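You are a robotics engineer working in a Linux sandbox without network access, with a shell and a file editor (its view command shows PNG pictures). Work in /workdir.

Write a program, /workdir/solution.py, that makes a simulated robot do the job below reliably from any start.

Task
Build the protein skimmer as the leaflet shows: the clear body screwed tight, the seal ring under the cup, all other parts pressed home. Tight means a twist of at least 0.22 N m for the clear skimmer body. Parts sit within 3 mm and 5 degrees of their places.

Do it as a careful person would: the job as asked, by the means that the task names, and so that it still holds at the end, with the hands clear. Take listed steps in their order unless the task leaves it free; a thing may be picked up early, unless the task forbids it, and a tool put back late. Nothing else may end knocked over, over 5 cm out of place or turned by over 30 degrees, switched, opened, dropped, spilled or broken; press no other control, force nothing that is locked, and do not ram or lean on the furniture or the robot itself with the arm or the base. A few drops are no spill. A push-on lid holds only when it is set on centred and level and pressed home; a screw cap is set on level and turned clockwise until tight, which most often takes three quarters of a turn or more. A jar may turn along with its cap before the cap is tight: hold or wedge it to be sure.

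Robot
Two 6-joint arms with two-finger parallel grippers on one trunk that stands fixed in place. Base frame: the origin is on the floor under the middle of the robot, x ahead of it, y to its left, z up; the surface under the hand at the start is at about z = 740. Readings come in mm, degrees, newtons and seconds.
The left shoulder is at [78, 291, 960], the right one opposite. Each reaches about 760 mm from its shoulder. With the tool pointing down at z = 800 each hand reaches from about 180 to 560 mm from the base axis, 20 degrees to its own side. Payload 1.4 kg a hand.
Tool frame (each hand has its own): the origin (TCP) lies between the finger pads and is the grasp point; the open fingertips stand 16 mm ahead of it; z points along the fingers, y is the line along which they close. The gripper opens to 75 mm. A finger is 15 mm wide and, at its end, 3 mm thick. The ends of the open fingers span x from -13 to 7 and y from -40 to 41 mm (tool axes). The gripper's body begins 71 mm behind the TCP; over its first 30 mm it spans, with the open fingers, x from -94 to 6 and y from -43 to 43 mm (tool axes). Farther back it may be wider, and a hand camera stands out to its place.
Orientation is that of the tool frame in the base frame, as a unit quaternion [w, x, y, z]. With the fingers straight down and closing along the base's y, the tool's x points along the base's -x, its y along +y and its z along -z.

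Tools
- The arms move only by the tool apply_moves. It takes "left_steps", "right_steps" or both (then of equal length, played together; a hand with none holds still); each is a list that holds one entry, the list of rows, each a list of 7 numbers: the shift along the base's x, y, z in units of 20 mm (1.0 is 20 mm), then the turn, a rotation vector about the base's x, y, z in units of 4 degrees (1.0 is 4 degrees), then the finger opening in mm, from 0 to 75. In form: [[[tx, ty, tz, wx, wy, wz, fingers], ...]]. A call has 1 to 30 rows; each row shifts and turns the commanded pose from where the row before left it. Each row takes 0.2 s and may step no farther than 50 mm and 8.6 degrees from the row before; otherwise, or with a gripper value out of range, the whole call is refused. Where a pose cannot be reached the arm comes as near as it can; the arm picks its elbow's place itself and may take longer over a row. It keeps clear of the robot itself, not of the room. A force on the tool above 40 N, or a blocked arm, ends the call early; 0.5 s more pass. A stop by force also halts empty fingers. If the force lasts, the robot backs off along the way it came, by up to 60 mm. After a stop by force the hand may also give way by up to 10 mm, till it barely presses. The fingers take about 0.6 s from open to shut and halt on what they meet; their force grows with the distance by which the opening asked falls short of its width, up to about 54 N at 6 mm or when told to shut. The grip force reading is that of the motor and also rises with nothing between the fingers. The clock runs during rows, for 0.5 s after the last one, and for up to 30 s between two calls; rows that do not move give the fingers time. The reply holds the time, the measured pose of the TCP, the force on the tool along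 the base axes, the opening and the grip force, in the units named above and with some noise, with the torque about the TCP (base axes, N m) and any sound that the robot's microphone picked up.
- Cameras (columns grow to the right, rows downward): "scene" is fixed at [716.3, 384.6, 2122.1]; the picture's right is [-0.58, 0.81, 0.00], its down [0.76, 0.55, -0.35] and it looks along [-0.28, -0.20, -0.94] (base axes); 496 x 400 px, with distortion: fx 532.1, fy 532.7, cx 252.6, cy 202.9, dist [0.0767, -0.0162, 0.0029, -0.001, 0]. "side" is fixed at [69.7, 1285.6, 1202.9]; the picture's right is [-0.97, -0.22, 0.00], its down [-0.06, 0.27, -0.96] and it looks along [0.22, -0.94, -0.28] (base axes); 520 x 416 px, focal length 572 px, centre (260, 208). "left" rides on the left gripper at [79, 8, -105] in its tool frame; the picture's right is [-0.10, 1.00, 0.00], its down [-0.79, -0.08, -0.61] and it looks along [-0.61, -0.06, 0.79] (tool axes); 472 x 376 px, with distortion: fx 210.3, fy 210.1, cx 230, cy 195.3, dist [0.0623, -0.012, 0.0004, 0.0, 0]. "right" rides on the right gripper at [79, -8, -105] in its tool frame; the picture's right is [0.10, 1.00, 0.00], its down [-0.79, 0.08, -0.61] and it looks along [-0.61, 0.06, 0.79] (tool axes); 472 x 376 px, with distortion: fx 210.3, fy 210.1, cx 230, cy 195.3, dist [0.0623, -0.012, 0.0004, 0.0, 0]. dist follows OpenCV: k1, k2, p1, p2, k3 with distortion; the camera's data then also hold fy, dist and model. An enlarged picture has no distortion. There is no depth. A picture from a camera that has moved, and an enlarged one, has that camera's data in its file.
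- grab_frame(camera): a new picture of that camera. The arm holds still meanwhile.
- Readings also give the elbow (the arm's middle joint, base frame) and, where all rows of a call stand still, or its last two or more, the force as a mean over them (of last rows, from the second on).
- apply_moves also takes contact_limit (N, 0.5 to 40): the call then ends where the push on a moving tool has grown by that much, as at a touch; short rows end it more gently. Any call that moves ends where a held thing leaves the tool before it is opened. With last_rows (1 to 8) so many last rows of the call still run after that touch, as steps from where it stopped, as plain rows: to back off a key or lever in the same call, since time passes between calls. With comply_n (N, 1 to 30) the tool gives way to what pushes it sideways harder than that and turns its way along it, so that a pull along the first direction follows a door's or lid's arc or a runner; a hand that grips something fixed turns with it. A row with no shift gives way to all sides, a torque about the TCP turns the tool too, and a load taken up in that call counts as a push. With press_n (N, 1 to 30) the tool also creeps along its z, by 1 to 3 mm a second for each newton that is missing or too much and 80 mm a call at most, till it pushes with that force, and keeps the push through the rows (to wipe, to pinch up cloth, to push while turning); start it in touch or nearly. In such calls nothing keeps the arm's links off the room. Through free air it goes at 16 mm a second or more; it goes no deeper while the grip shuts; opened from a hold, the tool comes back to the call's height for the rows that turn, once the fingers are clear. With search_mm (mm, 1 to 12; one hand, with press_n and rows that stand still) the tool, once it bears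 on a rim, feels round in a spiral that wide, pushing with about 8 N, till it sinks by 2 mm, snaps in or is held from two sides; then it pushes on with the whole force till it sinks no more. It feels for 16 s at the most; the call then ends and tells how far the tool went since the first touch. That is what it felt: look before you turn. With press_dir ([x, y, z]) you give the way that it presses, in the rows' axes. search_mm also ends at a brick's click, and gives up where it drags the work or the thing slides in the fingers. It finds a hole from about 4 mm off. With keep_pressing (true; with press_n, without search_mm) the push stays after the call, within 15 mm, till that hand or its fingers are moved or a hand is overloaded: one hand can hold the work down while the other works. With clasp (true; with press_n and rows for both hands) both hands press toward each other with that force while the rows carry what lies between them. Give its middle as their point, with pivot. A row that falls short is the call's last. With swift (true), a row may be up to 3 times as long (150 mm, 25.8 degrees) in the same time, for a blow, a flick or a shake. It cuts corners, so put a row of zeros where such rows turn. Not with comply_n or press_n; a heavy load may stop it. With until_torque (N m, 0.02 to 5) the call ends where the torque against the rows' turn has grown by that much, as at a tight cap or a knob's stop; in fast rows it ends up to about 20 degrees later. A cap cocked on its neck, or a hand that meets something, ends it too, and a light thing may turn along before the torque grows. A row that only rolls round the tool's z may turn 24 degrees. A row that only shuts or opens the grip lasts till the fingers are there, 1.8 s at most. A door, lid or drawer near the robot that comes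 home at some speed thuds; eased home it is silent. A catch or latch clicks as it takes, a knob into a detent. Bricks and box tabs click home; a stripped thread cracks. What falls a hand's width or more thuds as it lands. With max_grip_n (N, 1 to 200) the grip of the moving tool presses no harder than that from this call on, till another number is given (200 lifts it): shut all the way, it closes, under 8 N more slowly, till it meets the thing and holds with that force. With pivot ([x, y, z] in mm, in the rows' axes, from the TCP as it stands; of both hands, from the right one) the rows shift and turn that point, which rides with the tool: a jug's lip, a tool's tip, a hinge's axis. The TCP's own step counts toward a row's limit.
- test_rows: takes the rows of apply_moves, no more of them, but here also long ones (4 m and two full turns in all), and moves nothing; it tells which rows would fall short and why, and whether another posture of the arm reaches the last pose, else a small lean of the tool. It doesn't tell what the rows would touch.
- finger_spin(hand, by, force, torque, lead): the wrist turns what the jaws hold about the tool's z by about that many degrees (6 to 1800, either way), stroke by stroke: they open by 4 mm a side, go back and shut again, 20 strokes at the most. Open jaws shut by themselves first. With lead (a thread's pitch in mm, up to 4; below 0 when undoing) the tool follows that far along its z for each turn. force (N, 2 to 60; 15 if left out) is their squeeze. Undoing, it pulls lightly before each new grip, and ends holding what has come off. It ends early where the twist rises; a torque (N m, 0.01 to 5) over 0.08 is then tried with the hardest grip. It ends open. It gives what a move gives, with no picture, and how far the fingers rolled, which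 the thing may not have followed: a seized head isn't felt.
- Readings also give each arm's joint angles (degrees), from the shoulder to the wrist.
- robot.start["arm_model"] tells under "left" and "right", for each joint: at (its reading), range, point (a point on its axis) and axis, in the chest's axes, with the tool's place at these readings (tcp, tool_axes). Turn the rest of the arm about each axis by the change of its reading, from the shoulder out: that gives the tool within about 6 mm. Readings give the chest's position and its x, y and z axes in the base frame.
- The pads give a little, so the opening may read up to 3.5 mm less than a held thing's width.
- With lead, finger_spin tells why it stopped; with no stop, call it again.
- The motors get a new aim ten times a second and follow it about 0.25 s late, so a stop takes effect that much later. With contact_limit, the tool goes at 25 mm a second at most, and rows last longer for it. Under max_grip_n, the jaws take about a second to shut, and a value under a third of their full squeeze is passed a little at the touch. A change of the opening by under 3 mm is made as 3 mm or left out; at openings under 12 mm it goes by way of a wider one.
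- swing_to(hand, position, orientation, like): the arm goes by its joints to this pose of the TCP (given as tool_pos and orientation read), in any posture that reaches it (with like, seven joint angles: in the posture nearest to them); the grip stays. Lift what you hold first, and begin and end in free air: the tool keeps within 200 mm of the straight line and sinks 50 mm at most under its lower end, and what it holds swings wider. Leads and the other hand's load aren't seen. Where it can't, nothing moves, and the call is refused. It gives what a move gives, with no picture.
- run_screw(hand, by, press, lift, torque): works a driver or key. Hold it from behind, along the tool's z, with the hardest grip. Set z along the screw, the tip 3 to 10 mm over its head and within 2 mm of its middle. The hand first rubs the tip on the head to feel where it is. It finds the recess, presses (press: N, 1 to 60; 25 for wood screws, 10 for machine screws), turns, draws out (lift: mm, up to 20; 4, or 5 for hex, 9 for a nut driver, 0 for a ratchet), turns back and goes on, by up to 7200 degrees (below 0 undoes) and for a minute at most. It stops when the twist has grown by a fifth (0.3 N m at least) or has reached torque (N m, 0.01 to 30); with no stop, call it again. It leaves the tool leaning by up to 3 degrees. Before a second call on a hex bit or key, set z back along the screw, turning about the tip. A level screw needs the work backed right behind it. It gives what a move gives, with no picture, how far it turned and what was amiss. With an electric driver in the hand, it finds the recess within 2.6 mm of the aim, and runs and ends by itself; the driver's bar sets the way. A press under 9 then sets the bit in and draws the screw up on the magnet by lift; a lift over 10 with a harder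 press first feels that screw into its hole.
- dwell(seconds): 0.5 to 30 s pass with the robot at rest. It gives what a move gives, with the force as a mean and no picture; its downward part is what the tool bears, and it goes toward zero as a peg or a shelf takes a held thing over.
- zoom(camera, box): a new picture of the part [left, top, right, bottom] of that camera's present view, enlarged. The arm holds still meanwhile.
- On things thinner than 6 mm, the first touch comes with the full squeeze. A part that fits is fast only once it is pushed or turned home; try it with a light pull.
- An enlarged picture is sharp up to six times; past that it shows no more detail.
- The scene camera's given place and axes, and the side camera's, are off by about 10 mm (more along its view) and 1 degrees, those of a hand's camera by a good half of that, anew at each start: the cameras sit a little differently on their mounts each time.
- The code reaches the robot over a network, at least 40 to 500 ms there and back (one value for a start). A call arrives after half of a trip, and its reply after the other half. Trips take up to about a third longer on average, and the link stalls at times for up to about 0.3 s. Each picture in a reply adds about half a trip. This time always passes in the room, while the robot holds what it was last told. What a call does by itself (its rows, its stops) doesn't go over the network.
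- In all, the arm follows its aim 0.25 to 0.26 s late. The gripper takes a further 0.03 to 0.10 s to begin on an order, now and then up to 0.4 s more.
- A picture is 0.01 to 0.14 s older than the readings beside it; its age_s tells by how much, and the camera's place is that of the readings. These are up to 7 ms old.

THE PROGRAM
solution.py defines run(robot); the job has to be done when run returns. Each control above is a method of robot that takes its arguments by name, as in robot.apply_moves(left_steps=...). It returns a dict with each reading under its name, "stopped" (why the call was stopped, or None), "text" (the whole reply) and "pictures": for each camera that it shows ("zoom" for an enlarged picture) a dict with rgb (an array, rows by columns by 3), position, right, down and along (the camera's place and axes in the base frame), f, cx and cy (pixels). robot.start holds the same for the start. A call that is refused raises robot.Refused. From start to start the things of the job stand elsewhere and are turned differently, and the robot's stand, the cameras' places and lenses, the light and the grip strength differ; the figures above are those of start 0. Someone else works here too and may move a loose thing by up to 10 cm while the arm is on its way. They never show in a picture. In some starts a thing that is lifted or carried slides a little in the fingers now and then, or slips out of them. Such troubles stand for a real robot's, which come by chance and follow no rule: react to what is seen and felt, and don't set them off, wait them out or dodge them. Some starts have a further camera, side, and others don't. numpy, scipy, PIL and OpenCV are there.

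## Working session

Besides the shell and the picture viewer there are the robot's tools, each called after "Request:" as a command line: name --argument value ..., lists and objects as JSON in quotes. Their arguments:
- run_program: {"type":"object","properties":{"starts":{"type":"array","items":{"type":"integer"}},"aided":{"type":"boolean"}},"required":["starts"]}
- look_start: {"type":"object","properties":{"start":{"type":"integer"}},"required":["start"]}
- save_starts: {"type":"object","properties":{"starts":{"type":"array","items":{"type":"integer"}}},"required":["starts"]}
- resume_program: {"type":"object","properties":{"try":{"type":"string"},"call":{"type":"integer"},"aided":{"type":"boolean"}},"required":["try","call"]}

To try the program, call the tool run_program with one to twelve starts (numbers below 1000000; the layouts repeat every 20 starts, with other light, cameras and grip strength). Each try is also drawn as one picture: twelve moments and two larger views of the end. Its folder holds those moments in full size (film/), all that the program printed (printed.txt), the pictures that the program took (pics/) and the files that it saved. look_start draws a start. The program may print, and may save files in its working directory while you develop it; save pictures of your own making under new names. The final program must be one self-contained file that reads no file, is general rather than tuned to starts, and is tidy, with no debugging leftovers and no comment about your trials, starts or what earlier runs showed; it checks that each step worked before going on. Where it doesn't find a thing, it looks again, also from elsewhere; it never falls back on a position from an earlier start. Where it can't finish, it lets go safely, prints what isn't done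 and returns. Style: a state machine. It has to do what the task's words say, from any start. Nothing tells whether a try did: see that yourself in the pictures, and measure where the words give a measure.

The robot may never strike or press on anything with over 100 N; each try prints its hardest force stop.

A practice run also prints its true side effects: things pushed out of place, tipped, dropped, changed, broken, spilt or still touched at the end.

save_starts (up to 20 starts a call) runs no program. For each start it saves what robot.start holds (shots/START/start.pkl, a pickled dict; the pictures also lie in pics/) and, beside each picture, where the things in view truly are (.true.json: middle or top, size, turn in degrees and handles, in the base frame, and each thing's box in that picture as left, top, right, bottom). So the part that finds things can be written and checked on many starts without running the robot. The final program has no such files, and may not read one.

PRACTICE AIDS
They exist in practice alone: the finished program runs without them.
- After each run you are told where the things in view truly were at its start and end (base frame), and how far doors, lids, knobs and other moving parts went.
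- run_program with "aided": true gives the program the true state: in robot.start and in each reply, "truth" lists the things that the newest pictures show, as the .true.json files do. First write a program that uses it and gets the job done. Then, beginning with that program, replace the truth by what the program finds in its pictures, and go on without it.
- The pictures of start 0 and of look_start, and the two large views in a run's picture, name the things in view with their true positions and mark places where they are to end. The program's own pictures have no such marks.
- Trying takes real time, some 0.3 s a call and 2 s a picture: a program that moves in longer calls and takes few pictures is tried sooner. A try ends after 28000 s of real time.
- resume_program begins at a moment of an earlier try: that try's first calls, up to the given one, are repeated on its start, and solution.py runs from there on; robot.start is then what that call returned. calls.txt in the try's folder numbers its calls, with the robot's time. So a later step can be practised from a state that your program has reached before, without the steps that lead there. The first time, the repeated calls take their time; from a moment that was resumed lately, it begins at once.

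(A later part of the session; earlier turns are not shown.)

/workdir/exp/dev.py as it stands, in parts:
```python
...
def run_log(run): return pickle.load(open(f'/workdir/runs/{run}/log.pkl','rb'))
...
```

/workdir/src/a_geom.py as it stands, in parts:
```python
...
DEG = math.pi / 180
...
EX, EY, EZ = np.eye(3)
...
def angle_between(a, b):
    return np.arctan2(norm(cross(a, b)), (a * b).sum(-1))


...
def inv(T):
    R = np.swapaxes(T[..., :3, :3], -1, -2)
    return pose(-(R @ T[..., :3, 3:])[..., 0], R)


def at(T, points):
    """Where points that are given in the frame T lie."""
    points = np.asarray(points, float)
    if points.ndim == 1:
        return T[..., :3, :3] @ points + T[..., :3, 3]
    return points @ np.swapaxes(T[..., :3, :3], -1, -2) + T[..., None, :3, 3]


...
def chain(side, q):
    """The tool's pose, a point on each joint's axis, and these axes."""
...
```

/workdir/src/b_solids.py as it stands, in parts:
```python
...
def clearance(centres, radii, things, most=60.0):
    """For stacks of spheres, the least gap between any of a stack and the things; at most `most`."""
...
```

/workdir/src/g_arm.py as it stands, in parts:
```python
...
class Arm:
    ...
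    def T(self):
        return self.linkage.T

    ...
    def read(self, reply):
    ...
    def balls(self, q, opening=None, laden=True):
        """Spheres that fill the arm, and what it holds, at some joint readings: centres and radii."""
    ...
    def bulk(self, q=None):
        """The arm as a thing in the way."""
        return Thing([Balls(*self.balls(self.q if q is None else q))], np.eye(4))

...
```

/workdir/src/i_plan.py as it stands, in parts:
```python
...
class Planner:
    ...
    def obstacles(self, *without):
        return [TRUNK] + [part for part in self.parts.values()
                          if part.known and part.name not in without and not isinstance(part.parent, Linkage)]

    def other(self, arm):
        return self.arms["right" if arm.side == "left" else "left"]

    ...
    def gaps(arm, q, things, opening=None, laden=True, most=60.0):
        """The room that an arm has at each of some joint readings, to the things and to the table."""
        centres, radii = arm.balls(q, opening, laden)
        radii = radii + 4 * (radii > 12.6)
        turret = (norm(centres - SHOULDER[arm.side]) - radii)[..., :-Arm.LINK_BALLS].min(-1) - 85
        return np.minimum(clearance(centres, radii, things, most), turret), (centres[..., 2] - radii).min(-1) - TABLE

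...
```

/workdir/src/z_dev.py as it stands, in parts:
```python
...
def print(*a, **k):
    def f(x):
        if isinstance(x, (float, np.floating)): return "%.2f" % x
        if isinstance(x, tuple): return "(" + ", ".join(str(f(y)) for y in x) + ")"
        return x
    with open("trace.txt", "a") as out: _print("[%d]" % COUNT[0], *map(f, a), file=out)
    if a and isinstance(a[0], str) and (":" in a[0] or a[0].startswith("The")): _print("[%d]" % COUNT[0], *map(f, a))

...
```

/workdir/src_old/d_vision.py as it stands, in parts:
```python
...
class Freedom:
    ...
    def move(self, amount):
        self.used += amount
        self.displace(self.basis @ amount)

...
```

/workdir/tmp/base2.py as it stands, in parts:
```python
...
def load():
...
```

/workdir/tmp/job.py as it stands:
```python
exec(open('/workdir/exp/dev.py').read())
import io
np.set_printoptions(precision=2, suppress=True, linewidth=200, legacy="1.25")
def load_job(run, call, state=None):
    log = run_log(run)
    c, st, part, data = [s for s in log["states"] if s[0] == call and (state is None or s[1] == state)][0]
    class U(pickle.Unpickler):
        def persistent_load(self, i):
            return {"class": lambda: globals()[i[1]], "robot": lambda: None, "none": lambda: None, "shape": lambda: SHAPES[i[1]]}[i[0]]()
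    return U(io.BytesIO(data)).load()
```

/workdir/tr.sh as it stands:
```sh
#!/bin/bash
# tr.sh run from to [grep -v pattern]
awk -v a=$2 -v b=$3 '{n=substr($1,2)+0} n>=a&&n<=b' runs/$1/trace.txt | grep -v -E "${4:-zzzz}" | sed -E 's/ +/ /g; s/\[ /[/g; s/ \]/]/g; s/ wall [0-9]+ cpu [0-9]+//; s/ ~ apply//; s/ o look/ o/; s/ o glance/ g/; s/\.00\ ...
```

Request:
run_program --starts '[0,2,3,12,19,5]' --aided true

```text
start 0: the program ran to its end; ended at 882 s after 673 calls; force stops 0; side effects: none; picture: runs/029_start0/film.png
truly, at the start (base frame, mm): skimmer base middle [318.0, 15.0, 773.0], turned 107.0 degrees; black seal ring middle [300.0, -207.0, 761.0], turned -100.0 degrees; red bubble plate middle [460.0, 475.0, 750.0], turned 32.0 degrees; clear skimmer body middle [448.0, 303.0, 773.0], turned 153.0 degrees; collection cup middle [495.0, -257.0, 771.0], turned 131.0 degrees; red cup lid middle [540.0, -17.0, 753.0], turned 115.0 degrees; grey drain pipe middle [319.0, 405.0, 797.0], turned -96.0 degrees; red level knob middle [460.0, 125.0, 754.0], turned -117.0 degrees; blue air tube middle [285.0, -287.0, 800.0], turned -100.0 degrees; white air muffler middle [449.0, -391.0, 753.0], turned 36.0 degrees; skimmer parts holder middle [295.0, -236.0, 754.0], turned -100.0 degrees
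truly, at the end (base frame, mm): skimmer base middle [318.0, 16.0, 773.0], turned 107.0 degrees; black seal ring middle [318.0, 16.0, 893.0], turned -95.0 degrees; red bubble plate middle [318.0, 16.0, 798.0], turned -34.0 degrees; clear skimmer body middle [318.0, 16.0, 842.0], turned 117.0 degrees; collection cup middle [318.0, 16.0, 926.0], turned 180.0 degrees; red cup lid middle [318.0, 16.0, 964.0], turned 137.0 degrees; grey drain pipe middle [298.0, 81.0, 826.0], turned -64.0 degrees; red level knob middle [298.0, 81.0, 881.0], turned -36.0 degrees; blue air tube middle [337.0, -47.0, 840.0], turned 170.0 degrees; white air muffler middle [337.0, -47.0, 897.0], turned -102.0 degrees; skimmer parts holder middle [288.0, -235.0, 754.0], turned -120.0 degrees
[275] reach: the holder is not where it was
[482] reach: the tube is not where it was
[550] reach: the muffler is not where it was
[673] The skimmer is built.
wall 998 cpu 74 calls 673

start 2: the program ran to its end; ended at 1047 s after 737 calls; force stops 0; side effects: none; picture: runs/029_start2/film.png
truly, at the start (base frame, mm): skimmer base middle [290.0, 31.0, 773.0], turned -152.0 degrees; black seal ring middle [514.0, -179.0, 761.0], turned -87.0 degrees; red bubble plate middle [342.0, 233.0, 750.0], turned -143.0 degrees; clear skimmer body middle [508.0, 69.0, 773.0], turned -10.0 degrees; collection cup middle [313.0, -276.0, 771.0], turned -97.0 degrees; red cup lid middle [225.0, -289.0, 753.0], turned 105.0 degrees; grey drain pipe middle [272.0, 351.0, 797.0], turned -106.0 degrees; red level knob middle [382.0, 373.0, 754.0], turned -29.0 degrees; blue air tube middle [518.0, -261.0, 800.0], turned -87.0 degrees; white air muffler middle [198.0, -102.0, 753.0], turned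 -32.0 degrees; skimmer parts holder middle [516.0, -209.0, 754.0], turned -87.0 degrees
truly, at the end (base frame, mm): skimmer base middle [287.0, 33.0, 773.0], turned -155.0 degrees; black seal ring middle [287.0, 33.0, 893.0], turned -109.0 degrees; red bubble plate middle [287.0, 33.0, 798.0], turned -175.0 degrees; clear skimmer body middle [287.0, 33.0, 842.0], turned 63.0 degrees; collection cup middle [287.0, 33.0, 926.0], turned -53.0 degrees; red cup lid middle [287.0, 33.0, 964.0], turned 73.0 degrees; grey drain pipe middle [226.0, 4.0, 826.0], turned 136.0 degrees; red level knob middle [226.0, 4.0, 881.0], turned -143.0 degrees; blue air tube middle [347.0, 61.0, 840.0], turned -116.0 degrees; white air muffler middle [347.0, 61.0, 897.0], turned -140.0 degrees
[102] grasp: the fingers have missed the body
[129] grasp: the fingers have missed the body
[156] grasp: the fingers have missed the body
[184] grasp: the fingers have missed the body
[212] grasp: the fingers have missed the body
[737] The skimmer is built.
wall 1129 cpu 91 calls 737

start 3: the program ran to its end; ended at 818 s after 516 calls; force stops 0; side effects: sk gate is still touched; picture: runs/029_start3/film.png
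truly, at the start (base frame, mm): skimmer base middle [469.0, 130.0, 773.0], turned 9.0 degrees; black seal ring middle [522.0, -171.0, 761.0], turned -92.0 degrees; red bubble plate middle [341.0, -28.0, 750.0], turned 76.0 degrees; clear skimmer body middle [649.0, 331.0, 773.0], turned 117.0 degrees; collection cup middle [463.0, -349.0, 771.0], turned 64.0 degrees; red cup lid middle [526.0, -67.0, 753.0], turned 72.0 degrees; grey drain pipe middle [364.0, 395.0, 797.0], turned -121.0 degrees; red level knob middle [443.0, -45.0, 754.0], turned 122.0 degrees; blue air tube middle [520.0, -253.0, 800.0], turned -92.0 degrees; white air muffler middle [568.0, -374.0, 753.0], turned 130.0 degrees; skimmer parts holder middle [522.0, -201.0, 754.0], turned -92.0 degrees
truly, at the end (base frame, mm): skimmer base middle [360.0, 86.0, 773.0], turned 0.0 degrees; black seal ring middle [360.0, 86.0, 893.0], turned -52.0 degrees; red bubble plate middle [360.0, 86.0, 798.0], turned 83.0 degrees; clear skimmer body middle [360.0, 86.0, 842.0], turned -53.0 degrees; collection cup middle [360.0, 86.0, 926.0], turned 118.0 degrees; red cup lid middle [360.0, 86.0, 964.0], turned 93.0 degrees; grey drain pipe middle [428.0, 86.0, 826.0], turned -81.0 degrees; red level knob middle [440.0, -44.0, 787.0], turned 122.0 degrees; blue air tube middle [521.0, -256.0, 800.0], turned -91.0 degrees; white air muffler middle [568.0, -374.0, 753.0], turned 130.0 degrees; skimmer parts holder middle [522.0, -204.0, 754.0], turned -91.0 degrees; leaflet middle [756.0, -16.0, 873.0], turned -109.0 degrees
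[266] release: the body does not sit as it should
[295] release: the body does not sit as it should
[516] line_up: there is no free way for the left arm
[516] survey: there is no free way for the left arm
[516] survey: there is no free way for the left arm
[516] survey: there is no free way for the left arm
[516] survey: there is no free way for the left arm
[516] survey: there is no free way for the left arm
[516] survey: there is no free way for the left arm
[516] survey: there is no free way for the left arm
[516] survey: there is no free way for the left arm
[516] survey: there is no free way for the left arm
[516] survey: there is no free way for the left arm
[516] survey: there is no free way for the left arm
[516] survey: there is no free way for the left arm
[516] Not fitted: knob, tube, muffler
wall 884 cpu 58 calls 516

start 12: the program ran to its end; ended at 822 s after 587 calls; force stops 0; side effects: sk lid is still touched; picture: runs/029_start12/film.png
truly, at the start (base frame, mm): skimmer base middle [568.0, 85.0, 773.0], turned 119.0 degrees; black seal ring middle [404.0, -51.0, 761.0], turned -92.0 degrees; red bubble plate middle [355.0, 128.0, 750.0], turned -14.0 degrees; clear skimmer body middle [541.0, 351.0, 773.0], turned 72.0 degrees; collection cup middle [523.0, -355.0, 771.0], turned 70.0 degrees; red cup lid middle [465.0, -215.0, 753.0], turned 98.0 degrees; grey drain pipe middle [628.0, 423.0, 797.0], turned -68.0 degrees; red level knob middle [399.0, 218.0, 754.0], turned 53.0 degrees; blue air tube middle [401.0, -133.0, 800.0], turned -92.0 degrees; white air muffler middle [628.0, -197.0, 753.0], turned 80.0 degrees; skimmer parts holder middle [403.0, -81.0, 754.0], turned -92.0 degrees
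truly, at the end (base frame, mm): skimmer base middle [447.0, 106.0, 773.0], turned 79.0 degrees; black seal ring middle [447.0, 106.0, 893.0], turned -60.0 degrees; red bubble plate middle [447.0, 106.0, 798.0], turned -25.0 degrees; clear skimmer body middle [447.0, 106.0, 842.0], turned 132.0 degrees; collection cup middle [447.0, 106.0, 926.0], turned -173.0 degrees; red cup lid middle [153.0, -522.0, 1000.0], turned 90.0 degrees; grey drain pipe middle [628.0, 423.0, 797.0], turned -68.0 degrees; red level knob middle [399.0, 218.0, 754.0], turned 53.0 degrees; blue air tube middle [413.0, -131.0, 800.0], turned -71.0 degrees; white air muffler middle [628.0, -197.0, 753.0], turned 80.0 degrees
[394] set_down: the holder is not where it was
[493] set_down: there is no free way for the right arm
[530] set_down: there is no free way for the right arm
[564] set_down: there is no free way for the right arm
[573] set_down: there is no free way for the right arm
[580] set_down: there is no free way for the right arm
[587] set_down: there is no free way for the right arm
[587] Not fitted: lid, pipe, knob, tube, muffler
wall 891 cpu 67 calls 587

start 19: the program ran to its end; ended at 546 s after 442 calls; force stops 0; side effects: sk holder is still touched; sk seal is still touched; picture: runs/029_start19/film.png
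truly, at the start (base frame, mm): skimmer base middle [525.0, 129.0, 773.0], turned 158.0 degrees; black seal ring middle [629.0, -82.0, 761.0], turned -115.0 degrees; red bubble plate middle [381.0, 397.0, 750.0], turned 115.0 degrees; clear skimmer body middle [669.0, 542.0, 773.0], turned 58.0 degrees; collection cup middle [425.0, -319.0, 771.0], turned -98.0 degrees; red cup lid middle [361.0, 186.0, 753.0], turned 16.0 degrees; grey drain pipe middle [484.0, 346.0, 797.0], turned -91.0 degrees; red level knob middle [708.0, 290.0, 754.0], turned -37.0 degrees; blue air tube middle [595.0, -156.0, 800.0], turned -115.0 degrees; white air muffler middle [379.0, -210.0, 753.0], turned -42.0 degrees
truly, at the end (base frame, mm): skimmer base middle [426.0, 71.0, 773.0], turned 118.0 degrees; black seal ring middle [158.0, -537.0, 1001.0], turned -125.0 degrees; red bubble plate middle [426.0, 71.0, 798.0], turned 53.0 degrees; clear skimmer body middle [426.0, 71.0, 842.0], turned 102.0 degrees; collection cup middle [425.0, -319.0, 771.0], turned -98.0 degrees; red cup lid middle [361.0, 186.0, 753.0], turned 16.0 degrees; grey drain pipe middle [484.0, 346.0, 797.0], turned -91.0 degrees; red level knob middle [708.0, 290.0, 754.0], turned -37.0 degrees; blue air tube middle [69.0, -552.0, 1046.0], turned 172.0 degrees; white air muffler middle [379.0, -210.0, 753.0], turned -42.0 degrees; skimmer parts holder middle [113.0, -541.0, 997.0], turned -166.0 degrees
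[63] set_down: the base has slipped out of the fingers
[142] grasp: the fingers have missed the body
[336] put_by: there is no place to set the ring down
[357] put_by: there is no place to set the ring down
[374] put_by: there is no place to set the ring down
[391] put_by: there is no place to set the ring down
[408] put_by: there is no place to set the ring down
[425] put_by: there is no place to set the ring down
[442] put_by: there is no place to set the ring down
[442] Not fitted: ring, cup, lid, pipe, knob, tube, muffler
wall 683 cpu 70 calls 442

start 5: the program ran to its end; ended at 493 s after 350 calls; force stops 0; side effects: sk lid is still touched; picture: runs/029_start5/film.png
truly, at the start (base frame, mm): skimmer base middle [441.0, 159.0, 773.0], turned -76.0 degrees; black seal ring middle [436.0, -134.0, 761.0], turned -90.0 degrees; red bubble plate middle [252.0, -52.0, 750.0], turned 145.0 degrees; clear skimmer body middle [272.0, 323.0, 773.0], turned 64.0 degrees; collection cup middle [320.0, -423.0, 771.0], turned 156.0 degrees; red cup lid middle [356.0, -4.0, 753.0], turned -119.0 degrees; grey drain pipe middle [391.0, 314.0, 797.0], turned -62.0 degrees; red level knob middle [278.0, 24.0, 754.0], turned 34.0 degrees; blue air tube middle [436.0, -216.0, 800.0], turned -90.0 degrees; white air muffler middle [339.0, -155.0, 753.0], turned -106.0 degrees; skimmer parts holder middle [436.0, -164.0, 754.0], turned -90.0 degrees
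truly, at the end (base frame, mm): skimmer base middle [295.0, 121.0, 773.0], turned 0.0 degrees; black seal ring middle [295.0, 121.0, 893.0], turned 61.0 degrees; red bubble plate middle [295.0, 121.0, 798.0], turned -179.0 degrees; clear skimmer body middle [295.0, 121.0, 842.0], turned -61.0 degrees; collection cup middle [295.0, 121.0, 926.0], turned -100.0 degrees; red cup lid middle [348.0, 4.0, 777.0], turned -120.0 degrees; grey drain pipe middle [391.0, 314.0, 797.0], turned -62.0 degrees; red level knob middle [278.0, 24.0, 754.0], turned 34.0 degrees; blue air tube middle [436.0, -216.0, 800.0], turned -90.0 degrees; white air muffler middle [339.0, -155.0, 753.0], turned -106.0 degrees; skimmer parts holder middle [436.0, -164.0, 754.0], turned -90.0 degrees; leaflet middle [690.0, 97.0, 873.0], turned -88.0 degrees
[350] line_up: there is no free way for the left arm
[350] survey: there is no free way for the left arm
[350] survey: there is no free way for the left arm
[350] survey: there is no free way for the left arm
[350] survey: there is no free way for the left arm
[350] survey: there is no free way for the left arm
[350] survey: there is no free way for the left arm
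[350] survey: there is no free way for the left arm
[350] survey: there is no free way for the left arm
[350] survey: there is no free way for the left arm
[350] survey: there is no free way for the left arm
[350] survey: there is no free way for the left arm
[350] survey: there is no free way for the left arm
[350] Not fitted: lid, pipe, knob, tube, muffler
wall 547 cpu 43 calls 350
```

```bash
cd /workdir && export OMP_NUM_THREADS=1 && ./tr.sh 029_start5 338 350 | cut -c1-150 | head -20; cat > tmp/t1.py <<'E'
exec(open('/workdir/tmp/job.py').read())
def detail(job,arm,q):
    P=job.planner; c,r=arm.balls(q); r=r+4*(r>12.6)
    out={}
    for t in P.obstacles()+[P.other(arm).bulk()]:
        g=clearance(c[:,None],r[:,None],[t]); 
        if g.min()<40: out[getattr(t,'name','other/trunk')]=(round(float(g.min()),1),int(g.argmin()),len(r))
    return out,P.gaps(arm,q,[]),(q/DEG).round(0),arm.linkage.chain(q)[0][:3,3]
for run,call,st in (('029_start5',350,'line_up'),('029_start3',516,'line_up'),('029_start12',493,'recover')):
    job=load_job(run,call,st); arm=job.arm
    print(run,detail(job,arm,arm.q))
    orig=job.planner.route
    def route(a,goal):
        print('  goal',detail(job,a,goal)); return orig(a,goal)
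    job.planner.route=route
    try: (job.line_up if st=='line_up' else job.set_down)()
    except Exception as e: print(repr(e))
E
python3 tmp/t1.py
```

```text
[338] l 8 [351.4 -11.4 769.8] F [-2.9 2.3 3.8] M [0.02 0.04 0.06] w 30 0.10 
[339] o left lid 0.65/9/274/2.5
[340] l 8 [351.7 -11.2 769.6] F [-2.5 3 3.6] M [0.07 0.04 0.06] w 30 0.70 
[341] l 8 [351.6 -11 769.4] F [-3.1 2.6 4.6] M [0.01 0.04 0.05] w 30 0 
[342] l 8 [351.8 -10.9 769.4] F [-2 0.5 4.6] M [0.08 -0.02 0.04] w 30 0.10 
[343] o left lid 0.65/4/272/0.7
[344] l 8 [351.8 -10.9 769.2] F [-3.4 2.8 4.6] M [0.05 0.01 0.08] w 30 0.10 
[345] l 8 [352 -10.9 769.1] F [-1.7 -0.1 6.4] M [0.1 0.05 0.05] w 30 0.10 
[346] l 8 [352 -10.8 769] F [-3.6 2.1 6.3] M [0.04 -0.03 0.02] w 30 0.40 
[347] o left lid 0.67/3/272/0.4
[347] truth [353, -1, 753] 0 -120 [740, 766] base [295, 121, 773] 0 0
[347] == grasp lid left [139.18 -210.53 0.1]
[348] l 2 [352.9 -11.6 769.3] F [-2.7 2.3 5] M [0.13 0.08 0.02] w 12.50 57.30 
[349] l 8 [348.8 -6.2 794.7] F [0.7 -1.8 -2.4] M [-0.04 0 0.02] w 12.50 58.30 
[350] o left fingers 0.87/0/105/0.3; lid 0.95/1/80/1.4
[350] truth [348, 4, 777] 2 -120 [763, 791] base [295, 121, 773] 0 0
[350] == line_up lid left [131.6 -185.04 1.83]
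[350] line_up: there is no free way for the left arm
[350] truth [348, 4, 777] 2 -120 [763, 791] base [295, 121, 773] 0 0
[350] == recover lid left [131.6 -185.04 1.83]
029_start5 ({'base': (39.1, 127, 166), 'body': (22.4, 20, 166), 'ring': (22.2, 20, 166), 'cup': (16.1, 20, 166), 'knob': (32.1, 97, 166)}, (60.0, 22.70803168390887), array([-46.,  42.,  89.,  39.,   1., -16.]), array([355.64,  -0.4 , 797.1 ]))
  goal ({'cup': (14.0, 101, 166)}, (60.0, 231.10999309793237), array([-38.,   4.,  94.,  69.,  -1.,   1.]), array([ 299.82,  119.6 , 1004.77]))
Trouble('there is no free way for the left arm')
029_start3 ({'body': (23.0, 20, 122), 'ring': (22.8, 20, 122), 'cup': (18.0, 20, 122), 'lid': (25.6, 115, 122)}, (60.0, 32.22664093780622), array([-41.,  69.,  38.,  64.,   0., -11.]), array([439.81, -48.28, 794.95]))
  goal ({'body': (28.2, 88, 122), 'ring': (28.7, 88, 122), 'cup': (16.9, 76, 122), 'lid': (16.1, 76, 122), 'pipe': (14.0, 97, 122)}, (60.0, 156.84511947064107), array([-29.,  36.,  70.,  64.,  -1.,  -3.]), array([427.5 ,  82.92, 919.3 ]))
Trouble('there is no free way for the left arm')
029_start12 ({'holder': (37.4, 127, 166)}, (60.0, 33.41836538062137), array([12., 50., 73., 57.,  1., -4.]), array([ 464.9 , -215.65,  805.1 ]))
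  goal ({'body': (22.4, 0, 166), 'ring': (23.5, 0, 166), 'cup': (23.2, 0, 166)}, (60.0, 32.999863382231524), array([56., 59., 56., 64.,  2.,  0.]), array([311.05,  75.04, 804.26]))
Trouble('there is no free way for the right arm')
```

```bash
cd /workdir && export OMP_NUM_THREADS=1 && cat > tmp/t1.py <<'E'
exec(open('/workdir/tmp/job.py').read())
for run in sorted(glob.glob('/workdir/runs/029*')):
    run=os.path.basename(run); log=run_log(run)
    for c,st,part,_ in log['states']:
        if st=='grasp':
            job=load_job(run,c,st); arm=job.arm; r=job.part; g=job.move.grasp
            L=inv(r.T)@arm.T; want=r.T@job.move.hold
            tips=at(arm.T,[(x,y*(g.opening/2+1),16) for x in (-5.2,6.7) for y in (-1,1)])
            own=clearance(tips,0.,[r]); 
            nxt=[k for k in log['calls'] if k[0]==c+1][0][3]
            print(run[4:],c,part,'h%g'%g.height,'lean %d'%(angle_between(L[:3,2],-EZ)/DEG),'steep %d'%(angle_between(arm.T[:3,2],-EZ)/DEG),'off',(inv(want)@arm.T)[:3,3].round(1),'tip z %.1f'%(tips[:,2].min()-740),'own %.1f'%own,'F',arm.force,'w',nxt[arm.side+'_width'])
E
python3 tmp/t1.py
```

```text
start0 58 plate h14.5 lean 0 steep 0 off [-0.  -1.  -0.3] tip z 6.8 own 2.8 F [ 1.8 -0.1  1.4] w 16.2
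start0 97 body h130.5 lean 60 steep 42 off [-0.7  0.5 -1.1] tip z 5.3 own 6.9 F [-1.3 -0.5  0.9] w 36.2
start0 120 body h130.5 lean 0 steep 0 off [-0.1  0.7 -0.4] tip z 122.8 own 6.9 F [-0.1 -0.1  1. ] w 36.2
start0 247 ring h2 lean 9 steep 8 off [-0.9 -0.6  1.2] tip z 19.8 own 7.2 F [-2.2 -1.3  3.1] w 4.1
start0 335 cup h46 lean 10 steep 10 off [-0.7 -0.4  0.4] tip z 36.4 own 8.9 F [-0.2  0.3 -1.3] w 56.8
start0 378 lid h22 lean 19 steep 19 off [ 0.5 -0.1 -1. ] tip z 12.6 own 3.3 F [-4.  -2.4  0.7] w 12.5
start0 413 pipe h98 lean 9 steep 9 off [-0.8 -0.1 -0.8] tip z 90.0 own 9.7 F [-0.2 -0.9  0.7] w 18.6
start0 455 knob h14 lean 0 steep 0 off [-0.6  0.2 -0.9] tip z 6.8 own 9.8 F [-1.2  0.8  0.3] w 26.7
start0 512 tube h80 lean 4 steep 3 off [-0.1 -0.2  1.6] tip z 84.6 own 9.6 F [ 0.8 -1.1  1.4] w 6.4
start0 580 muffler h27 lean 90 steep 0 off [-0.2 -0.6  0. ] tip z 4.9 own 10.3 F [ 0.  -0.4  0.9] w 24.9
start0 613 muffler h27 lean 49 steep 40 off [ 2.1 -0.3 -1.6] tip z 6.7 own 9.2 F [-1.4 -1.7  6.5] w 24.9
start0 643 muffler h27 lean 10 steep 9 off [ 0.4 -1.2 -0.7] tip z 18.4 own 8.9 F [-2.   1.5  2.1] w 24.1
start12 64 base h44 lean 19 steep 19 off [ 1.4 -0.4 -1.7] tip z 37.1 own 3.4 F [4.9 1.1 4.4] w 19.0
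start12 88 plate h14.5 lean 0 steep 0 off [ 0.   0.7 -0.1] tip z 6.5 own 2.5 F [-0.8  0.7  2.1] w 17.0
start12 137 body h130.5 lean 89 steep 17 off [-0.2 -1.4 -0. ] tip z 6.6 own 7.1 F [-4.9 -1.7  1. ] w 36.0
start12 163 body h130.5 lean 10 steep 10 off [ 0.4  0.2 -0.3] tip z 121.4 own 6.4 F [ 0.9 -0.3  1.9] w 36.7
start12 188 body h130.5 lean 0 steep 0 off [ 0.1 -0.   0.4] tip z 122.1 own 6.7 F [-0.7  0.5  0.7] w 36.7
start12 348 ring h2 lean 9 steep 8 off [-0.3 -0.2  0.2] tip z 20.8 own 7.4 F [ 3.4 -2.4  1.8] w 4.4
start12 387 cup h46 lean 0 steep 0 off [-0.6  0.1 -0.4] tip z 38.3 own 9.2 F [-1.2 -0.2  0.9] w 57.8
start12 424 cup h46 lean 0 steep 0 off [0.3 0.5 0.6] tip z 37.3 own 8.6 F [1.1 0.5 1.5] w 57.1
start12 450 cup h46 lean 9 steep 9 off [-0.9 -0.1  0.2] tip z 36.6 own 9.2 F [-0.7  0.9  1.2] w 57.8
start12 490 lid h20 lean 0 steep 0 off [-1.  -1.4 -1.1] tip z 13.1 own 3.7 F [ 0.3 -0.6  1.8] w 12.6
start12 527 lid h20 lean 0 steep 0 off [-1.3  1.3 -1. ] tip z 13.0 own 3.7 F [2.8 1.1 5.1] w 12.6
start12 561 lid h20 lean 0 steep 0 off [-0.   1.7 -1.2] tip z 13.1 own 3.8 F [-0.6  1.   4.1] w 12.6
start19 59 base h44 lean 10 steep 10 off [-1.4  0.6 -1.1] tip z 36.1 own 2.4 F [-0.9  0.6  2.7] w 18.9
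start19 99 plate h14.5 lean 0 steep 0 off [-0.3  0.5 -0.2] tip z 6.7 own 2.7 F [0.8 0.6 0.7] w 16.7
start19 141 body h102 lean 140 steep 47 off [ 0.1  0.6 -1.4] tip z 2.0 own 6.9 F [-7.9 -3.9  1.8] w 47.9
start19 168 body h102 lean 140 steep 47 off [-0.7  1.3 -1.1] tip z 2.0 own 5.9 F [-6.8 -4.3  3. ] w 46.3
start19 192 body h130.5 lean 59 steep 40 off [0.6 0.4 0.7] tip z 12.8 own 4.2 F [-1.8 -0.8  1.2] w 36.2
start19 216 body h130.5 lean 0 steep 0 off [-0.  -0.5 -0.7] tip z 123.2 own 7.3 F [-1.8 -1.8 -0.1] w 36.2
start19 332 ring h2 lean 29 steep 29 off [0.5 0.6 4.2] tip z 14.3 own 8.1 F [ 9.8  5.1 -0.5] w 5.0
start2 57 plate h14.5 lean 0 steep 0 off [-0.8  0.1 -0.6] tip z 7.0 own 3.0 F [ 1.5 -1.   4.6] w 16.7
start2 101 body h102 lean 120 steep 20 off [ 0.2 -0.   1.1] tip z 15.4 own 7.7 F [ 2.2 -1.1  0. ] w 47.9
start2 128 body h102 lean 120 steep 20 off [-1.1  0.5 -0.6] tip z 17.4 own 6.9 F [-5.4  2.5 -0.1] w 47.9
start2 155 body h102 lean 120 steep 20 off [-1.7 -0.2  0.6] tip z 16.5 own 7.1 F [-4.   2.2  0. ] w 47.9
start2 183 body h102 lean 120 steep 20 off [-1.1  0.7 -1. ] tip z 17.6 own 6.9 F [-4.3  1.6 -0.1] w 46.7
start2 211 body h102 lean 120 steep 34 off [-0.1 -0.2 -1.7] tip z 3.7 own 7.5 F [-4.4 -3.6  3.5] w 46.7
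start2 240 body h102 lean 120 steep 34 off [-0.1 -0.5 -1.1] tip z 3.5 own 7.4 F [-2.7  0.5  2.9] w 42.2
start2 265 body h130.5 lean 59 steep 39 off [ 0.4 -0.  -1. ] tip z 13.8 own 5.0 F [-0.2 -0.2  1.3] w 36.5
start2 292 body h130.5 lean 0 steep 0 off [ 0.3 -0.7  1.2] tip z 121.2 own 5.5 F [ 2.1  0.3 -0.1] w 36.9
start2 421 ring h2 lean 0 steep 1 off [-0.5  0.2  0.2] tip z 21.7 own 7.6 F [ 0.1 -0.2  1.8] w 3.4
start2 459 cup h46 lean 9 steep 9 off [0.6 0.8 0.3] tip z 36.4 own 8.5 F [ 0.  -0.2  2.1] w 57.4
start2 503 lid h20 lean 9 steep 9 off [ 0.3 -0.8 -1.7] tip z 12.5 own 3.1 F [-1.  -0.5  9.9] w 12.5
start2 548 pipe h98 lean 10 steep 10 off [-0.8 -0.3 -1. ] tip z 90.3 own 9.5 F [-0.5 -0.2  0.6] w 19.0
start2 603 knob h14 lean 0 steep 0 off [-0.3  0.  -0.7] tip z 6.7 own 9.9 F [-0.1  0.1  1.5] w 27.0
start2 642 tube h80 lean 0 steep 0 off [ 0.7 -0.2  3.2] tip z 82.5 own 9.7 F [-4.9 -0.3  0.2] w 6.5
start2 682 muffler h27 lean 50 steep 39 off [ 1.   0.2 -0.8] tip z 5.2 own 9.3 F [ 0.  -0.5  1.4] w 25.1
start2 706 muffler h27 lean 10 steep 9 off [-0.2  0.6 -0.3] tip z 18.0 own 9.6 F [ 0.1 -0.1  0.8] w 25.1
start3 57 base h44 lean 0 steep 0 off [-0.2  1.5 -1. ] tip z 37.0 own 3.3 F [-3.9  1.7  2.8] w 19.0
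start3 82 plate h14.5 lean 0 steep 0 off [-0.7  1.1 -1. ] tip z 7.4 own 3.4 F [0.5 0.6 1.8] w 16.2
start3 138 body h130.5 lean 60 steep 42 off [ 2.3 -5.1 -6.1] tip z 13.1 own 3.7 F [-8.   2.7 12.1] w 36.6
start3 159 body h130.5 lean 0 steep 0 off [ 0.8  0.4 -0.6] tip z 123.0 own 7.3 F [0.  0.2 0.4] w 36.2
start3 287 body h130.5 lean 3 steep 1 off [-0.1  0.7  0.1] tip z 156.5 own 6.2 F [2.1 0.  0.8] w 36.7
start3 317 body h130.5 lean 2 steep 1 off [-0.9 -1.  -1.4] tip z 158.4 own 7.3 F [0.1 0.8 1.2] w 36.6
start3 348 ring h2 lean 20 steep 19 off [-1.4  0.  -1.6] tip z 21.4 own 7.6 F [-1.  -0.4  7.7] w 2.7
start3 394 cup h46 lean 19 steep 19 off [ 0.6  0.4 -0.2] tip z 35.7 own 9.0 F [-3.6  0.9  1.4] w 57.8
start3 431 lid h22 lean 29 steep 29 off [-0.4 -1.3 -1.2] tip z 12.4 own 3.1 F [-2.5 -3.   1.6] w 12.1
start3 472 pipe h98 lean 9 steep 9 off [-0.1  0.3 -0.8] tip z 90.1 own 9.5 F [-3.5 -2.6 -0.6] w 18.5
start3 513 knob h14 lean 10 steep 10 off [-0.9 -0.5  0.9] tip z 4.1 own 9.5 F [-5.1  4.   0.4] w 26.9
start5 58 base h44 lean 0 steep 0 off [-0.6  0.6 -1.2] tip z 37.2 own 3.5 F [ 0.8 -0.7  3.9] w 19.4
start5 82 plate h14.5 lean 0 steep 0 off [-0.4  0.6 -1. ] tip z 7.5 own 3.5 F [0.  2.3 1.1] w 16.7
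start5 129 body h130.5 lean 69 steep 29 off [-0.1 -1.   0.8] tip z 12.1 own 4.9 F [-2.3  0.2  1.7] w 36.9
start5 152 body h130.5 lean 0 steep 0 off [-1.1  0.6 -1. ] tip z 123.3 own 7.5 F [0.  0.5 0.8] w 36.9
start5 264 ring h2 lean 10 steep 10 off [-0.1 -0.5 -2.2] tip z 23.0 own 8.9 F [-3.1 -1.3  1.2] w 4.6
start5 302 cup h46 lean 20 steep 20 off [-0.8  0.7  0.2] tip z 35.9 own 8.4 F [-0.4  0.2  2.5] w 57.4
start5 347 lid h20 lean 10 steep 10 off [-1.9 -1.1 -3.3] tip z 14.3 own 4.9 F [-3.6  2.1  6.3] w 12.5
```

```bash
cd /workdir && export OMP_NUM_THREADS=1 && cat > tmp/tru.py <<'E'
import pickle,sys
# tru.py run name-substring : changes of a thing's true pose
log=pickle.load(open(f'/workdir/runs/{sys.argv[1]}/log.pkl','rb')); last=None
lo,hi=(int(sys.argv[3]),int(sys.argv[4])) if len(sys.argv)>3 else (0,1e9)
for n,name,kw,r in log['calls']:
    for t in r.get('truth') or []:
        if sys.argv[2] in t['name'] and lo<=n<=hi:
            cur=(*t['centre'],t['yaw'],t['tilt'])
            if last is None or max(abs(a-b) for a,b in zip(cur,last))>1.5: print(n,name[:5],[int(c) for c in cur],end=' | '); last=cur
print()
E
for s in 0 12 19 3 2 5; do python3 tmp/tru.py 029_start$s holder | cut -c1-420; done; ./tr.sh 029_start0 240 250 | cut -c1-140;  ./tr.sh 029_start19 322 336 | cut -c1-140; grep -c "== tamp" runs/029*/trace.txt
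```

```text
1 apply [295, -236, 754, -100, 0] | 248 apply [292, -234, 754, -119, 0] | 514 apply [288, -235, 754, -120, 0] | 
29 apply [403, -81, 754, -92, 0] | 341 apply [401, -80, 754, -91, 0] | 346 apply [399, -80, 754, -90, 0] | 349 apply [406, -79, 754, -81, 0] | 
30 apply [616, -109, 754, -115, 0] | 329 apply [611, -107, 754, -112, 0] | 333 apply [583, -92, 754, -151, 0] | 334 apply [578, -94, 780, -151, 1] | 337 apply [576, -92, 814, -150, 2] | 338 apply [195, -552, 998, -162, 6] | 339 apply [113, -541, 997, -166, 4] | 
1 apply [522, -201, 754, -92, 0] | 349 apply [523, -203, 754, -91, 0] | 
1 apply [516, -209, 754, -87, 0] | 644 apply [518, -208, 754, -87, 0] | 
1 apply [436, -164, 754, -90, 0] | 
[240] r 8 [306.8 -227.7 801.5] F [0.2 -0.2 1.3] M [0 0.08 0.02] w 20.90 0 
[241] o right ring 0.85/1/628/0.7
[242] r 8 [308.1 -225 778.7] F [-0.7 -0.2 1.4] M [-0.02 0 -0.04] w 20.90 0.10 
[242] == close_in ring right [224.04 -132.19 0.33]
[243] r 8 [309.3 -226.4 775.5] F [0.5 0.2 2.5] M [-0.01 0.06 -0.01] w 20.90 0 
[244] r 8 [309.2 -225.4 774.7] F [0.6 0.3 0.4] M [0 0.03 0.01] w 20.90 0.10 
[245] r 8 [309.2 -226.1 774.9] F [0.6 -0.3 1.9] M [0 0.01 0.07] w 20.90 0.20 
[246] o right ring 0.86/1/572/0.3
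[247] r 2 [309.6 -226.4 773.8] F [-2.2 -1.3 3.1] M [0.06 -0.01 0.05] w 20.90 0.50 
[247] truth [300, -207, 761] 0 -100 [759, 763] base [318, 16, 773] 107 0
[247] == grasp ring right [224.04 -132.18 0.36]
[248] r 2 [312.3 -225.4 775.1] F [0.2 -0.2 3.8] M [0.09 0.03 0.03] w 4.10 53.30 
[249] r 8 [313.5 -224.4 815.9] F [-0.2 -1.2 -2] M [0.07 -0.01 0] w 4.30 54.40 
[250] o right fingers 0.82/1/108/0.4; ring 0.92/6/150/3.7
[250] truth [305, -205, 801] 0 -116 [799, 803] base [318, 16, 773] 107 0
[250] == line_up ring right [222.57 -91.6 1.31]
[322] r 8 [599.8 -72.2 789.2] F [4.2 0.8 0.2] M [-0.01 0.03 0.06] w 21.80 0.10 
[323] o right ring 0.91/3/625/1.6
[324] r 6 [614.9 -63.6 786.1] F [-6.6 -3.2 0.8] M [0.02 -0.03 0.01] w 21.80 0 
[324] == close_in ring right [255.19 -132.27 0.64]
[325] r 8 [615.6 -63.3 782.3] F [-5.4 -2.9 -0.2] M [0.02 -0.02 0.05] w 21.80 0 
[326] r 8 [614.8 -62.6 779.4] F [-0.6 -1.1 0.7] M [0.01 0 0.04] w 21.80 0 
[327] r 8 [613.7 -63.2 777.1] F [1.5 -0.4 0.8] M [0.01 0.05 0.05] w 21.80 0.20 
[328] o right ring 0.91/14/617/3.7
[329] r 8 [610.7 -62.2 774.4] F [-3.9 -2.6 1] M [-0.01 0.02 0.04] w 21.80 0.10 
[330] r 8 [611.2 -60.1 775] F [-6.3 -2.2 0.9] M [0.02 -0.05 0.03] w 21.80 0 
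[331] o right ring 0.58/29/599/2.3
[332] r 3 [611 -57.9 770.6] F [9.8 5.1 -0.5] M [0 0.08 0.06] w 21.80 0.50 
[332] truth [622, -79, 761] 0 -112 [759, 763] base [426, 71, 773] 118 0
[332] == grasp ring right [255.21 -132.28 0.74]
[333] r 2 [610.9 -57.4 770.8] F [5.4 2.5 0.5] M [-0.05 0.02 -0.02] w 5 58.20 
[334] r 8 [606.5 -58.8 796.9] F [-2.7 -0.7 -3.1] M [0.01 -0.1 0.02] w 5 58 
[335] o right fingers 0.76/1/111/0.5; ring!missing 0.32/1/155/1.3
[336] o right fingers 0.79/1/111/0.5; ring!missing 0.31/1/156/2.0
[336] truth [619, -79, 787] 2 -112 [784, 790] base [426, 71, 773] 118 0
[336] == line_up ring right [251.23 -106.3 2.04]
[336] truth [619, -79, 787] 2 -112 [784, 790] base [426, 71, 773] 118 0
[336] == put_by ring right [251.23 -106.3 2.04]
[336] put_by: there is no place to set the ring down
[336] truth [619, -79, 787] 2 -112 [784, 790] base [426, 71, 773] 118 0
[336] == recover ring right [251.23 -106.3 2.04]
runs/029_start0/trace.txt:1
runs/029_start12/trace.txt:0
runs/029_start19/trace.txt:0
runs/029_start2/trace.txt:0
runs/029_start3/trace.txt:0
runs/029_start5/trace.txt:0
```

```bash
cd /workdir && export OMP_NUM_THREADS=1 && ./tr.sh 029_start19 59 66 | cut -c1-220; python3 tmp/tru.py 029_start19 "skimmer base" 55 100;  ./tr.sh 029_start3 126 141 | cut -c1-130; ./tr.sh 029_start3 252 267 | cut -c1-130; ./tr.sh 029_start3 287 296 | cut -c1-130
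```

```text
[59] o left base 0.93/1/532/0.8
[59] truth [525, 129, 773] 0 158 [740, 806] base [525, 129, 773] 158 0
[59] == grasp base left 
[60] l 2 [525.3 125 794.2] F [-1.1 -0.1 0.3] M [-0.04 -0.09 0.06] w 18.90 58.20 
[61] l 8 [514.2 129.4 809.6] F [-2.5 0.6 -7.7] M [-0.07 0.03 0.01] w 18.90 58.10 
[62] o left fingers 0.73/0/109/0.4; base 0.93/0/417/0.2
[62] truth [512, 134, 786] 3 157 [748, 824] base [512, 134, 786] 157 3
[62] == set_down base left 
[63] l 11 [381.8 23.5 820.2] F [-0.2 0.4 0] M [-0.01 0 -0.03] w 0 44.30 stopped in row 11 (left hand): the held thing left the tool; the comma 
[63] set_down: the base has slipped out of the fingers
[63] truth [425, 70, 773] 0 118 [740, 806] base [425, 70, 773] 118 0
[63] == recover base left 
[64] ~ swing l 0 [381.3 24.1 820.7] F [-0.4 0.7 0.3] M [-0.02 0.03 0.02] w 0 44.40 
[65] l 2 [381.8 23.9 820.7] F [-0.4 -0.7 0] M [0.02 -0.01 0.02] w 37.10 0.10 
[66] l 8 [377.7 29.6 862.5] F [-1 -0.1 -1.2] M [0 -0.06 0.05] w 37.10 0.10 
[66] truth [425, 70, 773] 0 118 [740, 806] base [425, 70, 773] 118 0
[66] == survey base left 
55 apply [525, 129, 773, 158, 0] | 61 apply [512, 134, 786, 157, 3] | 63 apply [425, 70, 773, 118, 0] | 
[126] l 8 [619 394.1 773] F [-8.5 -3.3 4.6] M [0.12 0.15 0.05] w 55.10 0.50 
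[126] == close_in body left [370.52 10.82 99.62]
[127] l 8 [620.1 393.9 773] F [-5 -0.5 4.7] M [0.23 0.35 -0.01] w 55.10 0.10 
[128] l 8 [620.6 394 773.4] F [-3.6 1.6 5.5] M [0.39 0.59 -0.02] w 55.10 0 
[129] l 8 [620.6 393.5 773.5] F [-8.5 -2.3 6.6] M [0.41 0.4 0.02] w 55.10 0 
[130] o left body 0.58/1/132/1.4
[131] l 8 [621.4 393.2 773.5] F [-8 -0.3 9.1] M [0.57 0.73 0.02] w 55.10 0.10 
[132] l 8 [621.6 392.6 772.1] F [-7.7 0.2 8.5] M [0.47 0.64 0.01] w 55.10 0 
[133] l 8 [621.9 392.4 772.6] F [-9.5 0.6 9.2] M [0.61 0.77 0.07] w 55.10 0.20 
[134] o left body 0.63/0/136/0.6
[135] l 8 [621.8 391.1 772.4] F [-8.9 0.3 10.1] M [0.77 0.87 0.05] w 55.10 0.70 
[136] l 8 [621.4 391.2 773.2] F [-7.4 2.4 11.1] M [0.79 1.09 0] w 55.10 0.10 
[137] l 8 [621.9 391.4 772.7] F [-8 2.7 12.1] M [0.77 1.04 -0.02] w 55.10 0.20 
[138] o left body 0.70/0/137/0.2
[138] truth [649, 331, 773] 100 117 [723, 823] base [360, 86, 773] 0 0
[138] == grasp body left [369.17 10.86 99.66]
[139] l 2 [623.4 388 770] F [-7.2 0.9 11] M [0.65 0.85 0.13] w 36.60 50.30 
[140] l 8 [615.1 371.1 773.7] F [3.8 2.3 -2.3] M [0 -0.02 0.01] w 36.60 51.20 
[141] o left fingers 0.77/0/90/0.1; body 0.84/1/72/1.4
[141] truth [642, 313, 773] 99 87 [720, 825] base [360, 86, 773] 0 0
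[141] == set_down body left [354.61 13.44 98.67]
[252] l 1 [360.9 85.2 910.2] F [2.4 -3.1 9.6] M [-0.01 0 0.09] w 37.10 50.90  m [3.13 0.05 0.43]
[253] l 1 [360.8 85.2 910.1] F [3.9 -3.1 9.9] M [0.08 0.15 0.08] w 37.10 50.60  m [3.44 -0.03 0.57]
[254] l 1 [360.6 84.7 910] F [0.2 -0.6 7.4] M [-0.16 -0.39 0.09] w 37.10 50.90  m [3.89 -0.13 0.52]
[255] l 1 [360.5 84.9 909.9] F [4.1 -3.3 11.2] M [0.1 0.05 0.16] w 37.10 50.90  m [4.02 -0.2 0.65]
[256] l 1 [360.3 84.8 909.9] F [3.7 -2.1 11.3] M [0.18 0.27 0.24] w 37.10 50.50  m [4.34 -0.18 0.74]
[257] l 1 [359.9 84.1 909.2] F [2.2 -1.9 14.3] M [-0.22 -0.2 0.21] w 37.10 51.20  m [4.87 -0.89 0.61]
[258] l 1 [359.4 84 908.7] F [3.5 -2.6 18.8] M [-0.09 0.09 0.32] w 37.10 51.50  m [5.36 -1.37 0.7]
[259] l 1 [358.1 85 906.9] F [4 -3.7 23.2] M [0.26 0.31 0.33] w 37.10 51.10  m [5.83 -3.15 0.92]
[260] l 1 [357.9 84.9 906.4] F [2.6 -3.5 24.5] M [0.19 0.05 0.33] w 37.10 50.90  m [6.06 -3.63 0.91]
[261] l 1 [357.8 84.9 906.4] F [3.2 -1.5 24.8] M [-0.1 0.05 0.44] w 37.10 50.40  m [6.16 -3.61 0.91]
[262] l 10 [360.9 85.7 910.4] F [3 -2.5 5] M [0 0.21 0.18] w 36.90 50.50  m [3.98 0.46 1]
[262] truth [360, 87, 842] 0 -51 [774, 909] base [360, 87, 773] 0 0
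[262] == release body left [3.98 0.46 1]
[263] l 2 [360.5 85.5 910.5] F [-0.7 -1 -0.5] M [-0.04 -0.01 0.02] w 54.90 0.10  m [3.98 0.46 1]
[264] l 8 [358.9 89.9 950.4] F [-1.1 0.4 -1.8] M [-0.06 -0.03 0.03] w 54.90 0  m [3.98 0.46 1]
[265] o left base 0.83/0/403/0.4; body 0.81/0/162/1.4
[266] o left base 0.83/0/233/0.5; body 0.80/0/266/0.4
[266] release: the body does not sit as it should
[266] truth [360, 87, 842] 0 -51 [774, 909] base [360, 87, 773] 0 0
[266] == recover body left [4.19 0.82 1.91]
[267] l 2 [358.9 89.9 950.3] F [0.1 0 -1.9] M [-0.01 0.01 -0.01] w 54.90 0  m [4.19 0.82 1.91]
[287] o left body 0.80/1/155/0.7
[287] truth [360, 87, 842] 0 -51 [774, 909] base [360, 87, 773] 0 0
[287] == grasp body left [4.16 0.93 1.93]
[288] l 2 [364.2 82 910.8] F [-0.8 0.4 0.1] M [0.17 0.04 -0.01] w 36.70 51.10  m [4.16 0.93 1.93]
[288] truth [360, 87, 842] 0 -51 [774, 909] base [360, 87, 773] 0 0
[288] == screw body left [4.69 0.94 2.3]
[289] l 4 [364.4 80.4 909.7] F [-0.1 2.7 7.5] M [-0.43 0.12 -0.07] w 36.60 50.20  m [2.26 -0.16 0.67]
[290] l 1 [364.4 80.9 910] F [4.7 -1.9 9.6] M [-0.01 0.43 0.36] w 36.60 49.90  m [2 0.15 0.8]
[291] l 4 [363.5 81.8 911] F [-1.3 2.3 -0.7] M [-0.11 0.36 0.02] w 36.60 50.60  m [1.37 1.17 0.58]
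[291] truth [360, 86, 842] 0 -52 [774, 909] base [360, 87, 773] 0 0
[291] == release body left [1.37 1.17 0.58]
[292] l 2 [364 82.7 910.9] F [2.7 -1.2 0.3] M [-0.02 0.02 -0.05] w 54.60 0.20  m [1.37 1.17 0.58]
[293] l 8 [363.9 85.2 955.9] F [-6.4 4.5 -3.2] M [-0.06 -0.05 0.03] w 54.60 0.30  m [1.37 1.17 0.58]
[294] o left base 0.92/1/306/1.8; body 0.86/1/110/1.2
[295] o left base 0.81/0/295/0.5; body 0.85/1/257/0.5
[295] release: the body does not sit as it should
[295] truth [360, 86, 842] 0 -52 [774, 909] base [360, 86, 773] 0 0
[295] == recover body left [3.45 1.01 1.62]
[296] l 2 [363.7 84.8 955.9] F [-3.3 2.9 -1.5] M [-0.03 0 -0.01] w 54.60 0  m [3.45 1.01 1.62]
[296] truth [360, 86, 842] 0 -52 [774, 909] base [360, 86, 773] 0 0
[296] == survey body left [3.45 1.01 1.62]
```

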